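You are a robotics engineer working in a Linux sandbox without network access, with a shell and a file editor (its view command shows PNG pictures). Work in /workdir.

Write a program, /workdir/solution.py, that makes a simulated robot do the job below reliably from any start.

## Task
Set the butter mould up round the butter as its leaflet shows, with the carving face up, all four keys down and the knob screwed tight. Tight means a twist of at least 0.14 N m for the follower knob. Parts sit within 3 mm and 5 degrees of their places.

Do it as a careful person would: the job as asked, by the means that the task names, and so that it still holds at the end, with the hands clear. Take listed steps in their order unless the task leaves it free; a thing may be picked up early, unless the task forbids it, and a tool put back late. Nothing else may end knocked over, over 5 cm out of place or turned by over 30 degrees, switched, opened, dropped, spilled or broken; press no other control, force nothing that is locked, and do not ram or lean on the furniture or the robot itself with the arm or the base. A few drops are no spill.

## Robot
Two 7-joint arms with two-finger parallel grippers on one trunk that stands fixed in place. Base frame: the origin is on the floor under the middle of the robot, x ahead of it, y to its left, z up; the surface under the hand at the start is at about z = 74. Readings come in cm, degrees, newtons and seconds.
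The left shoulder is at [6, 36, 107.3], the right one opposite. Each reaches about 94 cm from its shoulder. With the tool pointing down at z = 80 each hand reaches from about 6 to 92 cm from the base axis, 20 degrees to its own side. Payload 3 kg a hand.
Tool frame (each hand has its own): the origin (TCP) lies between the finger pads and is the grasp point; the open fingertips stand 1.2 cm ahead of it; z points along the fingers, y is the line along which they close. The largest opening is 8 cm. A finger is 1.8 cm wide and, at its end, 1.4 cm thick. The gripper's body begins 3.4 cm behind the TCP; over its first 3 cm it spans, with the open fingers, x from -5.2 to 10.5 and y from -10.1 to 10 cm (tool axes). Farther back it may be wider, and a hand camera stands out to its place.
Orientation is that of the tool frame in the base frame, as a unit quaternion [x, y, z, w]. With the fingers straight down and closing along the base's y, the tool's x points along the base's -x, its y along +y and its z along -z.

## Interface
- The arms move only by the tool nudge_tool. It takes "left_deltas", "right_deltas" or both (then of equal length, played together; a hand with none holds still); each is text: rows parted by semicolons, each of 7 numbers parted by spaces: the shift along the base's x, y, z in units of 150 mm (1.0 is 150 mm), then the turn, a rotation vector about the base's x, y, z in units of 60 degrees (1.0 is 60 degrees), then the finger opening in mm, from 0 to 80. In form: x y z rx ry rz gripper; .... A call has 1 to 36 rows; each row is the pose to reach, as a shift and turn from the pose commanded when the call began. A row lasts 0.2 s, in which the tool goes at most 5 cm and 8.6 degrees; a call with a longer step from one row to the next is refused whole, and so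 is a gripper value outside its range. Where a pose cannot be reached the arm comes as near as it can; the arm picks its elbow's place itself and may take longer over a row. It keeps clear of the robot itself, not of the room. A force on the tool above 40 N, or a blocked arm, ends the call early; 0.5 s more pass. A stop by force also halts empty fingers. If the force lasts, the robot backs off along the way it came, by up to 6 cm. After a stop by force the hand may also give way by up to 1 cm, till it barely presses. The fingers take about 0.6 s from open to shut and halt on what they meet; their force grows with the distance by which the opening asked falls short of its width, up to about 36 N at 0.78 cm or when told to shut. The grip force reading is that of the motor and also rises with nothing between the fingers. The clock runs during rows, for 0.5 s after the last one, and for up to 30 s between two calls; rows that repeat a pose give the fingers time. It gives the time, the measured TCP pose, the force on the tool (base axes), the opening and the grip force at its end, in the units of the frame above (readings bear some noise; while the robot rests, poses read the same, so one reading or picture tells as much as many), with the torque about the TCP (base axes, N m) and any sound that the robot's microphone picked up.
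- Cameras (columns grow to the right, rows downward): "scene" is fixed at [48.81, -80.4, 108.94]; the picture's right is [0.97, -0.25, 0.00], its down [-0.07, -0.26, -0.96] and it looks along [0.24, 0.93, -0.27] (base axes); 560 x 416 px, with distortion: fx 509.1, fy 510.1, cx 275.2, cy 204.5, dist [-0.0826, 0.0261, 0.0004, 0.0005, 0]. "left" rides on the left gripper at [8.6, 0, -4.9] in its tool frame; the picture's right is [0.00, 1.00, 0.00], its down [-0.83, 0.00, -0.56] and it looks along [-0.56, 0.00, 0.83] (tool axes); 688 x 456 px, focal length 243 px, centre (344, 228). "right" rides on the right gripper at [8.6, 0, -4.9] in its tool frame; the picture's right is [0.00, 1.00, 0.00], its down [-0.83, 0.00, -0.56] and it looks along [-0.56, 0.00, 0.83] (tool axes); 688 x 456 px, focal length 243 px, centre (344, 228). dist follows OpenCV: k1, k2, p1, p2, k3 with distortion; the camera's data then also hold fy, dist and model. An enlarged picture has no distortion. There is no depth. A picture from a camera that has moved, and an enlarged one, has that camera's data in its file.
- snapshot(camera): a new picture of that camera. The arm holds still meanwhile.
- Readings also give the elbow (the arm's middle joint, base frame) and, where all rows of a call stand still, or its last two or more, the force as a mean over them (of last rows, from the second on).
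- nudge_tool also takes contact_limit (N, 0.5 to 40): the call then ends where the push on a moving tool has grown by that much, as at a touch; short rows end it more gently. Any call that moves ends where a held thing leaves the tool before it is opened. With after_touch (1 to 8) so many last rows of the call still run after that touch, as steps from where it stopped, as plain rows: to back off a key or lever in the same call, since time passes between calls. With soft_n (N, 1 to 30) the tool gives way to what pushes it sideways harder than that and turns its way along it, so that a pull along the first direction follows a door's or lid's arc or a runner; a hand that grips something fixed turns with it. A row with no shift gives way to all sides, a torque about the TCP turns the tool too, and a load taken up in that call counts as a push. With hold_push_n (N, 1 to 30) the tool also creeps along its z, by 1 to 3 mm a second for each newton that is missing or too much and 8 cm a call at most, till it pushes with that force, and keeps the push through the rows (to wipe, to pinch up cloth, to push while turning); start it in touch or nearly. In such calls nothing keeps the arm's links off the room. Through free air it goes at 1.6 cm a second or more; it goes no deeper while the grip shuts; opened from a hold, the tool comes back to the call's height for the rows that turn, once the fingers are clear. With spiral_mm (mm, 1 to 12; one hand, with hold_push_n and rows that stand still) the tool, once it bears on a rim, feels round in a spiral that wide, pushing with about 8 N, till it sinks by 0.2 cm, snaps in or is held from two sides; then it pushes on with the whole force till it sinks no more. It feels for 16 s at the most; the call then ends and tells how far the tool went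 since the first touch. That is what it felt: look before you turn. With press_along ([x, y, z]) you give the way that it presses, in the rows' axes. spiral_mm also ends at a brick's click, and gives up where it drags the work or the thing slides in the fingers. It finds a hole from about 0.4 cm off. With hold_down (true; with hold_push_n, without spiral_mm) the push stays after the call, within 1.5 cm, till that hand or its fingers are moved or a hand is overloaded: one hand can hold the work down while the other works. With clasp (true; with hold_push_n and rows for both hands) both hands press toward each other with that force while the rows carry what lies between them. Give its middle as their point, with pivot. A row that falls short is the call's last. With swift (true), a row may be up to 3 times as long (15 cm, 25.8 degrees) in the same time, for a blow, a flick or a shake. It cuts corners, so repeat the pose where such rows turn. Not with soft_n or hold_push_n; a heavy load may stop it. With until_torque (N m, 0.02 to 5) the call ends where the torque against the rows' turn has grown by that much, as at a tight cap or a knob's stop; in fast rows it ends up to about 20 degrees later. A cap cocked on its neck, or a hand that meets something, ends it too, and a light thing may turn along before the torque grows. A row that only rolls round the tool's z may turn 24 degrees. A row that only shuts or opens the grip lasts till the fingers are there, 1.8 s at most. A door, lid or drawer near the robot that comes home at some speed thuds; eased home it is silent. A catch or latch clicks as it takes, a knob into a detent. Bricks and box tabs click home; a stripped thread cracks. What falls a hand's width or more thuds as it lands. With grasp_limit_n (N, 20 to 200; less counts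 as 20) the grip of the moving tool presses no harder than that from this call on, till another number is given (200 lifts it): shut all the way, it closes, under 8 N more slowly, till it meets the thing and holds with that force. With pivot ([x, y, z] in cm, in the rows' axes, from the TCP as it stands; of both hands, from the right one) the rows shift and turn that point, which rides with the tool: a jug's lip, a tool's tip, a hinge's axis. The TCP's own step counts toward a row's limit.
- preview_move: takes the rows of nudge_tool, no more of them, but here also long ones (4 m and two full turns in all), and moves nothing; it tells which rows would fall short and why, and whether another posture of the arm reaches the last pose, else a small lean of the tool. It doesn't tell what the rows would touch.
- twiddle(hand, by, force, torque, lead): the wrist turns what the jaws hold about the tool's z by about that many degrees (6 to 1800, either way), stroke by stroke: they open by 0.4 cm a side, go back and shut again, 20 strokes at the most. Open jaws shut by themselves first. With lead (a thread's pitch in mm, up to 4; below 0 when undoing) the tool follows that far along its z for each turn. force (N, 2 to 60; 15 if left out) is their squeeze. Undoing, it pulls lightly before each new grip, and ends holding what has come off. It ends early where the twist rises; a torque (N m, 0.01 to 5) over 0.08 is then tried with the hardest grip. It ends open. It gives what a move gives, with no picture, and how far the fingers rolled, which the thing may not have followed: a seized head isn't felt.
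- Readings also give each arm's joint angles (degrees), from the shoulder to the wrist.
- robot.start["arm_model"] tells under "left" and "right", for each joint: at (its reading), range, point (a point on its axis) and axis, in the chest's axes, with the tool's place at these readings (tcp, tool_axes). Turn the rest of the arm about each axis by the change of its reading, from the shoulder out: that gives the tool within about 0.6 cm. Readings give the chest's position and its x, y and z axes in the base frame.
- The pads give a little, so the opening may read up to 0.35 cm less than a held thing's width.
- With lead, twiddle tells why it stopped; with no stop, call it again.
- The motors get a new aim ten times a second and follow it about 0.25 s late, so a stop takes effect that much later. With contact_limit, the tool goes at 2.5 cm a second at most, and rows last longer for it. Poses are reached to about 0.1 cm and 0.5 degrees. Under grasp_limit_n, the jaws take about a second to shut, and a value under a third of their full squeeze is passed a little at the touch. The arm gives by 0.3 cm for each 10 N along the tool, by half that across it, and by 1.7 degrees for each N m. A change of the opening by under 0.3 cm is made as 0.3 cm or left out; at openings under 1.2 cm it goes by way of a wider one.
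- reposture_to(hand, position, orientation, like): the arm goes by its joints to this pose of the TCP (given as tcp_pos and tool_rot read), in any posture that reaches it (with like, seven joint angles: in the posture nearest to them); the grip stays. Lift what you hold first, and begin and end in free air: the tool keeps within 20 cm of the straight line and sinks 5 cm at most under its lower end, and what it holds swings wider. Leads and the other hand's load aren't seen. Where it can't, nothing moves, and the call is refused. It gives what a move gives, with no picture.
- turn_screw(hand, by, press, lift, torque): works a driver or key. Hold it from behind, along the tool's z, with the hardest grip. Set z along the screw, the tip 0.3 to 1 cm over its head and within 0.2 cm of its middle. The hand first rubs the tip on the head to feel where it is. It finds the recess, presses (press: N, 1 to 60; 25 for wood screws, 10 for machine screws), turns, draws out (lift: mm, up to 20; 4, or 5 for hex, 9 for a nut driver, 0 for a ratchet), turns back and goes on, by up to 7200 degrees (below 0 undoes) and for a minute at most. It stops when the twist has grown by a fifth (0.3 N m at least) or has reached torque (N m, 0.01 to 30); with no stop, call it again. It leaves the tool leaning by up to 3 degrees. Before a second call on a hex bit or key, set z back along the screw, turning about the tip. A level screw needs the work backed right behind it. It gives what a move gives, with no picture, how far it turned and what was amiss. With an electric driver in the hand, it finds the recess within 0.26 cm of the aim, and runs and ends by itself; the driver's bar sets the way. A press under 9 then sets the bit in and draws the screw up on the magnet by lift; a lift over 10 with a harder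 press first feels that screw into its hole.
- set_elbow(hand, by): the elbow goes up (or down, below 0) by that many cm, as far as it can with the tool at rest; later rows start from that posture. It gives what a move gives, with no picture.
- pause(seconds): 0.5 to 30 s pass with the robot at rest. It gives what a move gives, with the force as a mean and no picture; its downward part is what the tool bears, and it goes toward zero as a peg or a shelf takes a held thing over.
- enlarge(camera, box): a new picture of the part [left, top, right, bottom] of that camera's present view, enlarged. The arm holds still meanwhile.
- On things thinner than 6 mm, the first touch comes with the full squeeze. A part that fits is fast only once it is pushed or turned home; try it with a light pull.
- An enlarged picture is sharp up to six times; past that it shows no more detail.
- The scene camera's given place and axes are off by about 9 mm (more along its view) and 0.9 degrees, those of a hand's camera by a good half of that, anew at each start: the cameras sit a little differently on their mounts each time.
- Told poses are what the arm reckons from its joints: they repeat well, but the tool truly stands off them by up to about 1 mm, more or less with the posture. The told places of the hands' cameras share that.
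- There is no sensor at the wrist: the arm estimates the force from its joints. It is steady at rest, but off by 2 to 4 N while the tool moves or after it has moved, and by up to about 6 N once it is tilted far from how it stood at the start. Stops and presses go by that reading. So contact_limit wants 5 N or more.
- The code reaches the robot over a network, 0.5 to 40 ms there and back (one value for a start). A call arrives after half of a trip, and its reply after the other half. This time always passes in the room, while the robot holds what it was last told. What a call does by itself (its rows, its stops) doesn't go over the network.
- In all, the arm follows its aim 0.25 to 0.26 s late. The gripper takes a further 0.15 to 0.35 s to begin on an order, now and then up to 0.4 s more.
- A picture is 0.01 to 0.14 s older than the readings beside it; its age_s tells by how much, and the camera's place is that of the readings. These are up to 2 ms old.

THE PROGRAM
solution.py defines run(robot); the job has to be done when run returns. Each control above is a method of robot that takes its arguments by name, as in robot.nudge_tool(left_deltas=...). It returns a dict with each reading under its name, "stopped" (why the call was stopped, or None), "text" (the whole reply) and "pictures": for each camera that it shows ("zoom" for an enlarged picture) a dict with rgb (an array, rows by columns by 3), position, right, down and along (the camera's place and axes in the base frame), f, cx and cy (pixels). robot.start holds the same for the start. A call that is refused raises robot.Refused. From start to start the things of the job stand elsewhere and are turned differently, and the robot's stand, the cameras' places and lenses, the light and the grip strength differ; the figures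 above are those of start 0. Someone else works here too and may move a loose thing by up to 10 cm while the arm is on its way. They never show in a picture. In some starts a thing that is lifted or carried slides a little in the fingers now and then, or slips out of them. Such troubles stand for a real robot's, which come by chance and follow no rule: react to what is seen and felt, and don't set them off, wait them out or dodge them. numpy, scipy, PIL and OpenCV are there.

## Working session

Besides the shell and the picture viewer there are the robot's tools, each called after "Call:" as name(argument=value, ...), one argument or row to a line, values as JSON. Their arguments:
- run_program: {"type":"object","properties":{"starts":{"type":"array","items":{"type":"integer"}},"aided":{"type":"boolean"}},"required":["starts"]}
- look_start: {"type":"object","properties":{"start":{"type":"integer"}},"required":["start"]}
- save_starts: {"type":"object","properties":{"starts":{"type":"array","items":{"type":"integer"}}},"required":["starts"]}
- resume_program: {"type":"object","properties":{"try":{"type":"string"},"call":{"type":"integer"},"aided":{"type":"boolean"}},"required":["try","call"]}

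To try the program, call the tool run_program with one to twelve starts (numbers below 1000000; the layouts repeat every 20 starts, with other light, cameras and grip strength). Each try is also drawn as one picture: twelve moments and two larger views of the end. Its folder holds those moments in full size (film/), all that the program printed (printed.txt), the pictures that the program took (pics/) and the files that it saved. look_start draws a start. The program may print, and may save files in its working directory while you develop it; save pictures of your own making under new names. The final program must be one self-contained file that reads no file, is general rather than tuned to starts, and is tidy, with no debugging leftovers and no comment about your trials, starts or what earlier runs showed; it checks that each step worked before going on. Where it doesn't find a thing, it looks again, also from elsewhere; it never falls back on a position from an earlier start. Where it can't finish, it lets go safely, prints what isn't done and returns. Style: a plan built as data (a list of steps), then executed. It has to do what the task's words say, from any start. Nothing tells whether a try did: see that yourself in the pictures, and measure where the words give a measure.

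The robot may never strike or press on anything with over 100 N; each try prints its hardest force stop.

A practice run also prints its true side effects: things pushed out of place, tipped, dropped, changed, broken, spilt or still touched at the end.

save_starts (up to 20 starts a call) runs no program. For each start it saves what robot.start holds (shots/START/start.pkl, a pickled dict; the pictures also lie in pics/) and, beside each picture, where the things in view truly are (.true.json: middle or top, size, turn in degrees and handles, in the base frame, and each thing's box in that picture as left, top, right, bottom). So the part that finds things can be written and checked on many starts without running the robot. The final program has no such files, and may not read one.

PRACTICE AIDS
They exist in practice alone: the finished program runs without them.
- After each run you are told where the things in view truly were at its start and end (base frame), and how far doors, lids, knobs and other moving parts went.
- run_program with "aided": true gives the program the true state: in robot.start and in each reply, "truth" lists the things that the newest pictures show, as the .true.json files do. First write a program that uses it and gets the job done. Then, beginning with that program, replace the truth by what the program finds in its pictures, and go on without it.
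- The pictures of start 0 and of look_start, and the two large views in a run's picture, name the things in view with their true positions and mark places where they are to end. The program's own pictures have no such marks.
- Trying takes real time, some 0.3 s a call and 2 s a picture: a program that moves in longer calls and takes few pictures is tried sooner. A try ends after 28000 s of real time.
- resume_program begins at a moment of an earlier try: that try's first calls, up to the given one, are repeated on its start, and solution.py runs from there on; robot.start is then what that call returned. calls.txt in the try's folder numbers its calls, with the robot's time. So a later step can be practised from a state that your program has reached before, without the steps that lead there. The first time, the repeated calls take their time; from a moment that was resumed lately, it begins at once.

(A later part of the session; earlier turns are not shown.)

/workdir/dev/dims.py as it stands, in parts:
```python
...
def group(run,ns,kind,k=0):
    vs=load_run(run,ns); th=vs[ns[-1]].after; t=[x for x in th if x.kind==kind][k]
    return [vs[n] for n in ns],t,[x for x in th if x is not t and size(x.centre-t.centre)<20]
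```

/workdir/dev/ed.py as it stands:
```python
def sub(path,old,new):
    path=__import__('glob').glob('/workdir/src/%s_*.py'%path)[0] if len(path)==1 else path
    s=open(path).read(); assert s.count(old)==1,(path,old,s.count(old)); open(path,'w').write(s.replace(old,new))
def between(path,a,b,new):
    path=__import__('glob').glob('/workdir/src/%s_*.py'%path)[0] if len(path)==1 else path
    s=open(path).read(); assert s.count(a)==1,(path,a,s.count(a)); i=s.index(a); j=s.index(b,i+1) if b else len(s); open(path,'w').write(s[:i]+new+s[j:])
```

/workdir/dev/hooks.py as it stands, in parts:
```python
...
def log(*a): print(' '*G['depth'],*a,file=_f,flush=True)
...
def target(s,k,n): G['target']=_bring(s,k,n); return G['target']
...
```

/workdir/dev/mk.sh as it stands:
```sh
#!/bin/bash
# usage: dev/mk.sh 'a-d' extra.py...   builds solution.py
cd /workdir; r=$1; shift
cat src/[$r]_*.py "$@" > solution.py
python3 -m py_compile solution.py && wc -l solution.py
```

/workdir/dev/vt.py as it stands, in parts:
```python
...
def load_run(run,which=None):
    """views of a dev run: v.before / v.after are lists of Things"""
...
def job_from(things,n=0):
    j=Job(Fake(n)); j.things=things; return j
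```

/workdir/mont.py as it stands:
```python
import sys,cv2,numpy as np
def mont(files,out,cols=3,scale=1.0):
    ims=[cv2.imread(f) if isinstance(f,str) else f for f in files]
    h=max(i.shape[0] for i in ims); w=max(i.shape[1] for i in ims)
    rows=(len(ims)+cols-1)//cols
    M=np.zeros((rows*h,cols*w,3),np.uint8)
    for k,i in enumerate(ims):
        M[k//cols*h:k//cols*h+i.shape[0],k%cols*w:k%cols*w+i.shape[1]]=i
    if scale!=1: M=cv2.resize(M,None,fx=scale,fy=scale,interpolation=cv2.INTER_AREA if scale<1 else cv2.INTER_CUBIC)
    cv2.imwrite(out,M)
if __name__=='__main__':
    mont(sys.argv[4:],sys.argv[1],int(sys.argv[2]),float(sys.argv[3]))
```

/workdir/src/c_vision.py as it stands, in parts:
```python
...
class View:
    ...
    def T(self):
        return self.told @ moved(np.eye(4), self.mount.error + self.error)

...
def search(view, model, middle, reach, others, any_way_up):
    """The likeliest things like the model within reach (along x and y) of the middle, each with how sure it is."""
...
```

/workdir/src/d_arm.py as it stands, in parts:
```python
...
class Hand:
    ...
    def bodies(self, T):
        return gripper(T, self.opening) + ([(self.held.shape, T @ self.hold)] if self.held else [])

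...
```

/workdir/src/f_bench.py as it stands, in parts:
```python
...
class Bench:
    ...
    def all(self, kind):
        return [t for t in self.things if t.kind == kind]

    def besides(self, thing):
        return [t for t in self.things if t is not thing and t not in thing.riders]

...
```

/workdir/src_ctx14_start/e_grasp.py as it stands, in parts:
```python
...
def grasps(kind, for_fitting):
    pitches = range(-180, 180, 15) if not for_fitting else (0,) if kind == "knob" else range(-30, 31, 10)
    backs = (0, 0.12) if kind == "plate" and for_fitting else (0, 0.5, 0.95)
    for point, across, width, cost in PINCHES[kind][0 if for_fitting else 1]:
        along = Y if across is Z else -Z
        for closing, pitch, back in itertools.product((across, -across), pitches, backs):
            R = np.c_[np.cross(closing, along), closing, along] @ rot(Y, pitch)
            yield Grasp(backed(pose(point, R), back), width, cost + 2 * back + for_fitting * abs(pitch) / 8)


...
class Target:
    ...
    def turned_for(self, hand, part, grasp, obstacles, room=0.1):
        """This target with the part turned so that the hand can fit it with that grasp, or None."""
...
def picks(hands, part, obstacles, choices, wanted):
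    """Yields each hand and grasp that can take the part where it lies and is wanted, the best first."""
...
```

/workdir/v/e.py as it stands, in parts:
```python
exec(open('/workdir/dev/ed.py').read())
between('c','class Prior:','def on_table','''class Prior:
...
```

```bash
cd /workdir; cat src/d_arm.py; cat src/f_bench.py; cat v/hk.py
```

```text
# ---------------------------------------------------------------- the arms

DOWN = np.diag([-1.0, 1.0, -1.0])
LENS = pose((8.6, 0, -4.9), rot(Y, -34.22) @ rot(Z, 90))
UPPER_ARM, FOREARM, FOREARM_DROOP, WRIST_BACK, WRIST_ASIDE = 32.66, 39.28, 12.1, 20.7, 8.8
LEAST_JAW_STEP, SOFT_GRIP_N, WEAK_JAWS_N, STRONG_JAWS_N = 0.31, 3.0, 23.3, 39.5
ROW_UNITS = np.repeat([15.0, 60.0], 3)


class Trouble(Exception):
    """Something did not go as planned."""


def square_to(v, axis):
    return unit(v - (v @ axis) * axis)


def lean_and_yaw(T):
    """The tool's orientation as a yaw of the downward tool and then a lean (a rotation vector)."""
    lean = unit(np.cross(-Z, T[:3, 2])) * np.degrees(np.arccos(np.clip(-T[2, 2], -1, 1)))
    return lean, yaw_of(rot(lean, -1.0) @ T[:3, :3] @ DOWN)


def tool_at(p, yaw=0.0, lean=(0, 0, 0)):
    return pose(p, rot(lean, 1.0) @ rot(Z, yaw) @ DOWN)


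def backed(T, by):
    return shifted(T, -by * T[:3, 2])


class Hand:
    def __init__(self, robot, name, readings):
        self.robot, self.name, self.readings = robot, name, readings
        self.side = 1 if name == "left" else -1
        chest = pose(readings["chest position"], np.transpose(readings["chest axes"]))
        self.shoulder = apply(chest, readings["arm_model"][name]["point"][0])
        self.parking = tool_at((52, 44 * self.side, TABLE + 32))
        self.reading_error = np.zeros(6)
        self.aim, self.opening = self.tool, min(self.gap, 8.0)
        self.mount = Mount()
        self.held, self.hold, self.width, self.jams = None, None, 0.0, 0

    @property
    def tool(self):
        R = Rotation.from_quat(self.readings[self.name + "_tool_rot"]).as_matrix()
        return moved(pose(self.readings[self.name + "_tcp_pos"], R), self.reading_error)

    @property
    def gap(self):
        return self.readings[self.name + "_finger_gap"]

    @property
    def force(self):
        return np.array(self.readings[self.name + "_ft_force"])

    @property
    def grip_force(self):
        return self.readings[self.name + "_grip_force"]

    @property
    def has_lost_hold(self):
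        return self.gap < max(self.width - 0.9, self.width / 2) or self.grip_force < 1.0

    @property
    def is_parked(self):
        return size(step_between(self.aim, self.parking)) < 2

    def bodies(self, T):
        return gripper(T, self.opening) + ([(self.held.shape, T @ self.hold)] if self.held else [])

    def posture(self, T):
        """With the elbow up: the wrist's distance from the shoulder, and the angles of the last three joints."""
        z = T[:3, 2]
        flange = T[:3, 3] - WRIST_BACK * z - self.shoulder
        back = square_to(-flange, z)
        for _ in range(3):
            wrist = flange + WRIST_ASIDE * back
            stretch = size(wrist)
            dip = np.arccos(min(1.0, (FOREARM ** 2 + stretch ** 2 - UPPER_ARM ** 2) / (2 * FOREARM * stretch)))
            dip += np.radians(FOREARM_DROOP)
            forearm = np.cos(dip) * wrist / stretch - np.sin(dip) * square_to(Z, wrist / stretch)
            back = square_to(-forearm, z)
        twist = self.side * np.degrees(np.arctan2(back @ T[:3, 1], back @ T[:3, 0]))
        roll, bend = np.degrees(np.arccos(np.clip([square_to(z, forearm) @ square_to(-Z, forearm), forearm @ z], -1, 1)))
        return stretch, roll, bend, (twist + 225) % 360 - 225

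    def reaches(self, T, spare=0.0):
        stretch, roll, bend, twist = self.posture(T)
        return 30 < stretch < 71.2 - spare and roll < min(70 + bend / 2, 3 * bend) and 15 < bend < 150 and -188 < twist < 98

    def take_in(self, reply):
        self.readings.update(reply)
        if self.held:
            self.held.move_to(self.tool @ self.hold)
        return reply

    def follow(self, poses, **options):
        """Goes through the poses, one a row; returns why it was stopped, or None."""
        while poses:
            count = 1
            while count < min(len(poses), 36) and size(step_between(self.aim, poses[count])[3:]) < 170:
                count += 1
            rows = [np.r_[step_between(self.aim, T) / ROW_UNITS, 10 * self.opening] for T in poses[:count]]
            text = "; ".join(" ".join(f"{v:.5f}" for v in row) for row in rows)
            stopped = self.take_in(self.robot.nudge_tool(**{self.name + "_deltas": text}, **options))["stopped"]
            self.aim = self.tool if stopped else poses[count - 1]
            if stopped:
                return stopped
            poses = poses[count:]
        return None

    def route(self, stations, pace):
        return [T for A, B in zip((self.aim,) + stations, stations) for T in self.way(A, B, pace)]

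    def way(self, A, B, pace=4.0):
        """Poses from A to B along a straight line, turning the way that the last joint allows."""
        (lean_a, yaw_a), (lean_b, yaw_b) = lean_and_yaw(A), lean_and_yaw(B)
        twist = self.side * (self.posture(B)[3] - self.posture(A)[3])
        turn = yaw_b - yaw_a + 360 * round((twist - yaw_b + yaw_a) / 360)
        count = int(max(size(B[:3, 3] - A[:3, 3]) / pace, (abs(turn) + size(lean_b - lean_a)) / min(8.0, 5 * pace))) + 1
        return [tool_at(A[:3, 3] + u * (B[:3, 3] - A[:3, 3]), yaw_a + u * turn, lean_a + u * (lean_b - lean_a))
                for u in np.arange(1, count + 1) / count]

    def feel(self, *stations, limit=8.0, pace=0.5):
        """Goes slowly by way of the stations and stops at a touch; returns whether it was stopped."""
        return self.follow(self.route(stations, pace), contact_limit=limit) is not None

    def reach_in(self, *stations):
        """Feels its way to the last station, trying once more after a touch; returns whether it got there."""
        if self.feel(*stations):
            self.feel(stations[-1])
        return size((self.tool - stations[-1])[:3, 3]) < 0.3

    def go(self, *stations, pace=4.0):
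        """Goes through free air by way of the stations."""
        for _ in range(3):
            stopped = self.follow(self.route(stations, pace))
            if stopped:
                raise Trouble(f"the {self.name} hand {stopped}")
            if is_near(self.tool, stations[-1], 0.2, 1.0):
                return
            self.aim, stations = self.tool, stations[-1:]
        raise Trouble(f"the {self.name} hand did not get where it was sent")

    def unwind(self):
        """Goes to the parking place by the joints, in a posture like that of the start."""
        self.take_in(self.robot.reposture_to(hand=self.name, position=self.parking[:3, 3].tolist(),
                                             orientation=Rotation.from_matrix(self.parking[:3, :3]).as_quat().tolist(),
                                             like=self.robot.start[self.name + "_joint angles"]))
        self.aim = self.tool

    def grip(self, opening, **options):
        self.opening = float(np.clip(opening, 0, 8))
        self.follow([self.aim], **options)

    def open_if_empty(self):
        if not self.held:
            self.opening = 8.0

    def squeeze(self, opening, last_step=LEAST_JAW_STEP):
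        """Opens, and shuts to that opening by a last step of that size; returns grip forces read in turn."""
        at = self.aim
        self.grip(opening + max(1.0, last_step), grasp_limit_n=20)
        for self.opening, T in ((opening + last_step, backed(at, 0.2)), (opening, at)):
            self.follow([T])
            time.sleep(0.8)
        forces = []
        while len(forces) < 4 and min(forces, default=np.inf) > SOFT_GRIP_N - 0.7:
            self.take_in(self.robot.pause(seconds=0.5))
            forces.append(self.grip_force)
        return forces

    def grip_gently(self, width, strength):
        """Shuts on something soft again and again, each time further, until it holds.

        Jaws that are stopped short of the opening asked may answer with most of their force. Middling ones go on by
        a hair at a time once they touch. Weak ones hold only with a deep squeeze, and strong ones do the least harm
        when they shut seldom and in one slow sweep, so both begin deep.
        """
        if strength < WEAK_JAWS_N:
            depth, last_step, tries, enough = 0.22, LEAST_JAW_STEP, 10, SOFT_GRIP_N
        elif strength < STRONG_JAWS_N:
            depth, last_step, tries, enough = -0.06, LEAST_JAW_STEP, 120, min(SOFT_GRIP_N, 0.12 * strength)
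        else:
            depth, last_step, tries, enough = 0.24, 1.5, 12, SOFT_GRIP_N
            self.squeeze(width + 0.08)
        for _ in range(tries):
            forces = self.squeeze(width - depth, last_step)
            if len(forces) == 4 and np.mean(forces) > enough and np.ptp(forces) < 2.5 and depth > 0.03:
                return
            if strength < WEAK_JAWS_N:
                depth = (depth + 0.52) / 2
            elif strength < STRONG_JAWS_N:
                depth = min(0.52, depth + (0.003 if forces[-1] > 0.7 else 0.02))
            else:
                depth = min(0.7, depth + (0.02 if forces[-1] > 1.5 else 0.12))
        raise Trouble("the fingers get no hold")

    def window(self, points):
        """The part of the camera's picture that holds the points; None where that is nearly all of it."""
        wide = self.robot.start["pictures"][self.name]
        q = apply(inv(self.tool @ LENS), points)
        pixels = q[:, :2] / np.maximum(q[:, 2:], 0.1) * wide["f"] + [wide["cx"], wide["cy"]]
        frame = np.array(np.shape(wide["rgb"])[1::-1])
        low, high = np.clip(pixels.min(0) - 20, 0, frame), np.clip(pixels.max(0) + 20, 0, frame)
        share = max(0.25, ((high - low) / frame).max())
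        corner = np.clip((low + high - share * frame) / 2, 0, (1 - share) * frame)
        return [int(v) for v in np.r_[corner, corner + share * frame]] if share < 0.8 else None

    def view(self, other, points=None):
        """A picture of this hand's camera, enlarged round the points if any are given.

        From then on the tool's pose is reckoned as the camera's is, so that it agrees with what is seen.
        """
        window = points is not None and self.window(points)
        if window:
            picture = self.robot.enlarge(camera=self.name, box=window)["pictures"]["zoom"]
        else:
            picture = self.robot.snapshot(camera=self.name)["pictures"][self.name]
        own = fingers(self.tool, self.gap) + [(PALM, backed(self.tool, 0.3))]
        view = View(picture, self.mount, own + gripper(other.tool, other.gap))
        self.aim = view.told @ inv(LENS)
        self.reading_error += step_between(self.tool, self.aim)
        self.take_in({})
        return view


def viewpoint(target, distance, heading, slant=22.0):
    """The tool pose whose camera sees the target clear of the fingers, its line of sight slanting toward the heading."""
    R = rot(Z, heading) @ rot(Y, -slant) @ rot(Z, 90) @ rot(X, 180)
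    return pose(target - distance * R[:, 2], R @ rot(X, -12)) @ inv(LENS)


# ---------------------------------------------------------------- keeping track of things

WORK_AREA = np.array([66.0, 0.0, TABLE])


class Bench:
    """The two hands, and all that is known of the things on the table."""

    def __init__(self, robot):
        readings = dict(robot.start)
        self.hands = [Hand(robot, name, readings) for name in ("left", "right")]
        self.things = []

    def other(self, hand):
        return self.hands[hand is self.hands[0]]

    def all(self, kind):
        return [t for t in self.things if t.kind == kind]

    def besides(self, thing):
        return [t for t in self.things if t is not thing and t not in thing.riders]

    def carrier(self, part):
        return next((t for t in self.things if part in t.riders), None)

    def loosen(self, part):
        if self.carrier(part):
            self.carrier(part).riders.remove(part)

    # ------------------------------------------------ getting about

    def travel(self, hand, T):
        """Goes to T by way of a level above everything on the table, with the other hand out of the way."""
        self.park(self.other(hand))
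        self.cross(hand, T)

    def cross(self, hand, T):
        tops = [apply(t.T, t.shape.corners)[:, 2].max() for t in self.things if t.kind != "leaflet" and t is not hand.held]
        hang = max(P[2, 3] - lowest(hand.bodies(P)) for P in [hand.aim] + hand.way(hand.aim, T))
        level = max(tops + [TABLE + 10]) + 2.0 + hang
        start, end = [shifted(P, max(0.0, level - P[2, 3]) * Z) for P in (hand.aim, T)]
        hand.go(start, end, pace=3.0 if hand.held else 4.0)
        if end[2, 3] > T[2, 3] and hand.feel(T):
            raise Trouble(f"the {hand.name} hand met something on its way down")

    def park(self, hand):
        if not hand.is_parked:
            self.cross(hand, hand.parking)

    def view(self, hand, *things):
        points = np.vstack([t.centre + corners(*[t.shape.radius * 0.7 + 1.5] * 3) for t in things]) if things else None
        return hand.view(self.other(hand), points)

    def look_at(self, point, distance, turn=0, slant=22, hand=None):
        """Brings a camera to where it sees the point, turned that far from the line from its shoulder."""
        hand = hand or min(self.hands, key=lambda h: (h.held is not None, size(point - h.shoulder)))
        out = (point - hand.shoulder) * [1, 1, 0]
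        heading = np.degrees(np.arctan2(out[1], out[0])) - turn * hand.side
        changes = itertools.product(range(-16, 60, 2), (0, 6, 12, 18), (0, 30, -30, 60))
        tools = (viewpoint(point - short * unit(out), distance, heading - more * hand.side, slant - steeper)
                 for short, steeper, more in sorted(changes, key=lambda change: np.abs(change) @ [1, 0.5, 0.2]))
        tool = next((T for T in tools if hand.reaches(T, 2.0)), None)
        if tool is None:
            raise Trouble("no camera can be brought there")
        hand.open_if_empty()
        self.travel(hand, tool)
        return hand

    # ------------------------------------------------ finding

    def overviews(self, turn=0):
        views = []
        for hand in self.hands:
            hand.open_if_empty()
            self.cross(hand, viewpoint(WORK_AREA + 27 * hand.side * Y, 46, -turn * hand.side, 10 if turn == 0 else 22))
        for hand in self.hands:
            views.append(self.view(hand))
        return views

    def best_in(self, views, model, others, middle=None, reach=(32, 36), any_way_up=False):
        """The thing like the model that agrees best with all the views, and how sure it is."""
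        found = []
        for view in views[:4]:
            around = middle if middle is not None else np.r_[WORK_AREA[0] + 28 * (model.kind == "leaflet"), 0.6 * view.eye[1]]
            results = search(view, model, around, reach, others, any_way_up)
            if model.kind == "rack" and not model.riders:
                found += [(settle([view], rack, others), rack) for _, bare in results[:4] for rack in filled_racks(bare)]
            else:
                found += results[:4 if any_way_up else 2]
        found.sort(key=lambda result: -result[0])
        if len(views) > 1 and views[0].mount.known:
            found = [(settle(views, thing, others), thing) for _, thing in found[:8 if any_way_up else 5]]
        return max(found, key=lambda result: result[0], default=(0.0, None))

    def find(self, kinds, views=()):
        """Adds a thing of each kind to what is known, looking from other sides while one is missing; returns the last views."""
        for turn in (0, 40, -40, 0):
            views = views or self.overviews(turn)
            for kind in kinds:
                if not self.all(kind):
                    sureness, thing = self.best_in(views, Thing(kind, np.eye(4)), self.things)
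                    if sureness > (0.55 if kind in FITTINGS else SURE):
                        self.things += [thing] + thing.riders
                    elif kind == "rack":
                        break
            missing = [kind for kind in kinds if not self.all(kind) and kind not in ("board", "leaflet")]
            if not missing:
                return views
            views = ()
        raise Trouble("not found: " + ", ".join(missing))

    def survey(self):
        """Works out how the hands' cameras truly sit, and finds everything."""
        self.things = []
        for hand in self.hands:
            hand.mount.error, hand.mount.known = np.zeros(6), False
        overviews = self.find(["sole"])
        close = [view for pair in zip(*map(self.calibrate, self.hands, overviews)) for view in pair]
        self.find(["rack", "board"], overviews + close)
        fittings = [t for t in self.things if t.kind in FITTINGS]
        fit(overviews + close, {t: on_table(t, 1.0) for t in fittings}, self.things, COARSE[1:], calibrate=True)
        self.check_agreement(close, fittings)
        self.find(["board", "plate", "butter", "follower", "knob", "leaflet"], overviews + close)

    def sight(self, view, thing):
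        """Where a thing seems to lie in the picture of a camera that may sit higher or lower than told."""
        best = (0.55, None)
        for rise in (0.0, -0.8, 0.8, -1.6, 1.6, -2.4, 2.4):
            if best[0] < 0.8:
                view.error = np.r_[rise * view.told[2, :3], 0 * Z]
                sureness, seen = self.best_in([view], thing, [], thing.centre, (12, 12))
                best = max(best, (sureness, shifted(turned_like(seen.T, thing.T), -rise * Z)), key=lambda result: result[0])
        if best[1] is None:
            raise Trouble(f"the {thing.kind} is not where it was")
        return best[1]

    def calibrate(self, hand, overview):
        """Sights the sole from three sides, and fits the camera's mount so that all agrees; returns the new views."""
        sole = self.all("sole")[0]
        views = [self.view(self.look_at(sole.centre, 27, turn, slant, hand)) for turn, slant in ((0, 25), (80, 30), (170, 12))]
        for view in [overview] + views:
            view.error = step_between(np.eye(4), inv(view.told) @ sole.T @ inv(self.sight(view, sole)) @ view.told)
        fit([overview] + views, {sole: on_table(sole, 2.0)}, (), COARSE[1:], calibrate=True)
        self.check_agreement([overview] + views, [sole])
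        hand.mount.known = True
        return views

    def check_agreement(self, views, things):
        for view in views:
            if share_found(*fit([view], {t: Prior(t.T, 1e-3, 1e-3) for t in things}, self.things, (0.1,)).values()) < 0.55:
                raise Trouble("the pictures do not agree")

    def confirm(self, view, thing, earlier=()):
        """Refits a thing near where it was, along with earlier views of it; returns whether it is still there."""
        carrier = self.carrier(thing) or thing
        before = {t: t.T for t in [carrier] + carrier.riders}
        prior = on_table(carrier, 0.5) if carrier.kind in FITTINGS else loosely_at(carrier, 0.5, 4.0)
        support = fit([view], {carrier: prior}, self.things, (0.5, 0.3) + FINE[1:])
        there = share_found(*support.values()) > 0.55 and (thing is carrier or support[thing][0] > 0.45 * support[thing][1])
        if not there or earlier:
            there = there and (not earlier or is_near(before[carrier], carrier.T, 0.5, 5.0))
            for t, T in before.items():
                t.T = T
        if there and earlier:
            fit([view] + list(earlier), {carrier: prior}, self.things)
        return there

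    def look_closely(self, thing, turns):
        """Fits a thing to close views from two sides; returns how sure that is, the pose and the views."""
        views = [self.view(self.look_at(thing.centre, 16 + thing.shape.radius, turn, 28), thing) for turn in turns]
        return refine(views, thing, self.things), thing.T, views

    def examine(self, thing, turns=(0, 90)):
        """Makes sure that a thing is where it was, or else looks for it; returns close views of it."""
        before = thing.T
        sureness, _, views = self.look_closely(thing, turns)
        if sureness > (SURE if thing.kind in FITTINGS else PLAINLY_THERE):
            return views
        thing.move_to(before)
        return self.relocate(thing)

    def likely_spots(self, thing):
        """Yields places where a lost thing may be, with a side to look from: where it was, and what overviews suggest."""
        for turn, overview_turn in ((0, 0), (60, 40)):
            yield thing.centre, turn
            found = self.best_in(self.overviews(overview_turn), thing, self.besides(thing))[1]
            if found:
                yield found.centre, turn

    def relocate(self, thing):
        """Looks for a thing that is not where it was; returns close views of it."""
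        carrier = self.carrier(thing)
        if carrier:
            self.relocate(carrier)
            if self.confirm(self.view(self.look_at(thing.centre, 24), thing), thing):
                return []
            self.loosen(thing)
        others, last, results = self.besides(thing), thing.T, [(0.0, thing.T, [])]
        for spot, turn in self.likely_spots(thing):
            views = [self.view(self.look_at(np.r_[spot[:2], TABLE], 22 + thing.shape.radius, turn + more, 12)) for more in (0, 90)]
            sureness, found = self.best_in(views, thing, others, spot, (16, 16))
            if sureness < 0.78 and thing.kind not in FITTINGS:
                askew = self.best_in(views, thing, others, spot, (16, 16), any_way_up=True)
                sureness, found = askew if askew[0] > sureness + 0.02 else (sureness, found)
            if sureness > 0.5:
                thing.move_to(turned_like(found.T, last))
                results.append(self.look_closely(thing, (turn, turn + 90)))
                thing.move_to(last)
            if results[-1][0] > PLAINLY_THERE:
                break
        sureness, T, views = max(results, key=lambda result: result[0])
        if sureness < SURE:
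            raise Trouble(f"the {thing.kind} cannot be found")
        thing.move_to(T)
        return views


def filled_racks(bare):
    """The rack with its parts in their slots, both ways round."""
    for S in HALF_TURN:
        rack = Thing("rack", bare.T @ S)
        for kind, slots in RACK_SLOTS.items():
            for slot in slots:
                rack.carry(Thing(kind, rack.T @ slot), slot)
        yield rack
exec(open('/workdir/dev/vt.py').read())
import re
def grasps2(xs,pitches,w):
    for x in xs:
        for closing,pitch,back in itertools.product((Y,-Y),pitches,(0,0.5,0.95)):
            R=np.c_[np.cross(closing,-Z),closing,-Z]@rot(Y,pitch); T=backed(pose((x,0,2.3),R),back)
            yield Grasp(T,5.4,w*abs(T[0,3])+2*back+abs(pitch)/8)
for r in ('070_start169','080_start229','080_start234','070_start194'):
    L=open('/workdir/runs/%s/log.txt'%r).read().split('\n'); i=[k for k,l in enumerate(L) if 'closings' in l][0]
    n=int(re.search(r'confirm v(\d+)',[l for l in L[:i] if 'confirm v' in l][-1]).group(1))
    v=load_run(r,[n])[n]; j=job_from(v.after); part=j.all('butter')[0]; target=j.target('butter',0); ob=bodies(j.besides(part))
    for xs,ps,w in (((0,-1,1),range(-30,31,10),2),((0,-.5,.5,-1,1),range(-30,31,10),4),((0,-.5,.5,-1,1),range(-30,31,5),4),((0,-.3,.3,-.6,.6,-1,1),range(-30,31,5),5)):
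        t=time.time(); c=next(picks(j.hands,part,ob,list(grasps2(xs,ps,w)),lambda h,g:target.turned_for(h,part,g,ob)),None)
        print(r,len(xs),ps.step,c and (c[1].T[:3,3].round(2),c[1].T[:3,2].round(2),c[1].roll),'%.0fs'%(time.time()-t))
```

```bash
cd /workdir; export OMP_NUM_THREADS=1 OPENBLAS_NUM_THREADS=1; cp -r src src_ctx15_start
python3 - <<'E'
exec(open('/workdir/dev/ed.py').read())
sub('e','''    pitches = range(-180, 180, 15) if not for_fitting else (0,) if kind == "knob" else range(-30, 31, 10)
''','''    upright = (0,) if kind == "knob" else range(-30, 31, 5 if kind == "butter" else 10)
    pitches = upright if for_fitting else range(-180, 180, 15)
''')
E
dev/mk.sh a-h dev/hooks.py
cat > v/hk2.py <<'E'
exec(open('/workdir/dev/vt.py').read())
import re,glob
for r in sorted(glob.glob('/workdir/runs/080_*'))+['/workdir/runs/070_start169','/workdir/runs/070_start194']:
    r=r.split('/')[-1]
    try:
        L=open('/workdir/runs/%s/log.txt'%r).read().split('\n'); i=[k for k,l in enumerate(L) if 'closings' in l][0]
        n=int(re.search(r'confirm v(\d+)',[l for l in L[:i] if 'confirm v' in l][-1]).group(1))
        v=load_run(r,[n])[n]; j=job_from(v.after); part=j.all('butter')[0]; target=j.target('butter',0); ob=bodies(j.besides(part))
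        t=time.time(); c=next(picks(j.hands,part,ob,list(grasps('butter',True)),lambda h,g:target.turned_for(h,part,g,ob)),None)
        print(r,c and (c[0].name,c[1].T[:3,3].round(2),c[1].T[:3,2].round(2),c[1].roll),'%.0fs'%(time.time()-t))
    except Exception as e: print(r,'err',repr(e))
E
python3 v/hk2.py
```

```text
2170 solution.py
080_start223 ('right', array([0. , 0. , 2.3]), array([ 0.,  0., -1.]), 0) 0s
080_start226 ('right', array([0. , 0. , 2.3]), array([ 0.,  0., -1.]), 0) 0s
080_start227 ('right', array([0. , 0. , 2.3]), array([-0.09,  0.  , -1.  ]), 4) 0s
080_start228 ('right', array([0. , 0. , 2.3]), array([ 0.,  0., -1.]), 0) 0s
080_start229 ('right', array([0. , 0. , 2.3]), array([-0.26,  0.  , -0.97]), 0) 0s
080_start230 ('right', array([0. , 0. , 2.3]), array([ 0.17,  0.  , -0.98]), 0) 0s
080_start231 ('right', array([0. , 0. , 2.3]), array([ 0.,  0., -1.]), 0) 0s
080_start233 ('right', array([0. , 0. , 2.3]), array([-0.09,  0.  , -1.  ]), 0) 0s
080_start234 ('right', array([0.4 , 0.  , 3.16]), array([-0.42,  0.  , -0.91]), 0) 0s
080_start236 ('right', array([0. , 0. , 2.3]), array([ 0.,  0., -1.]), 0) 0s
070_start169 ('right', array([0. , 0. , 2.3]), array([-0.26,  0.  , -0.97]), 0) 0s
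070_start194 ('right', array([0.4 , 0.  , 3.16]), array([-0.42,  0.  , -0.91]), 0) 0s
```

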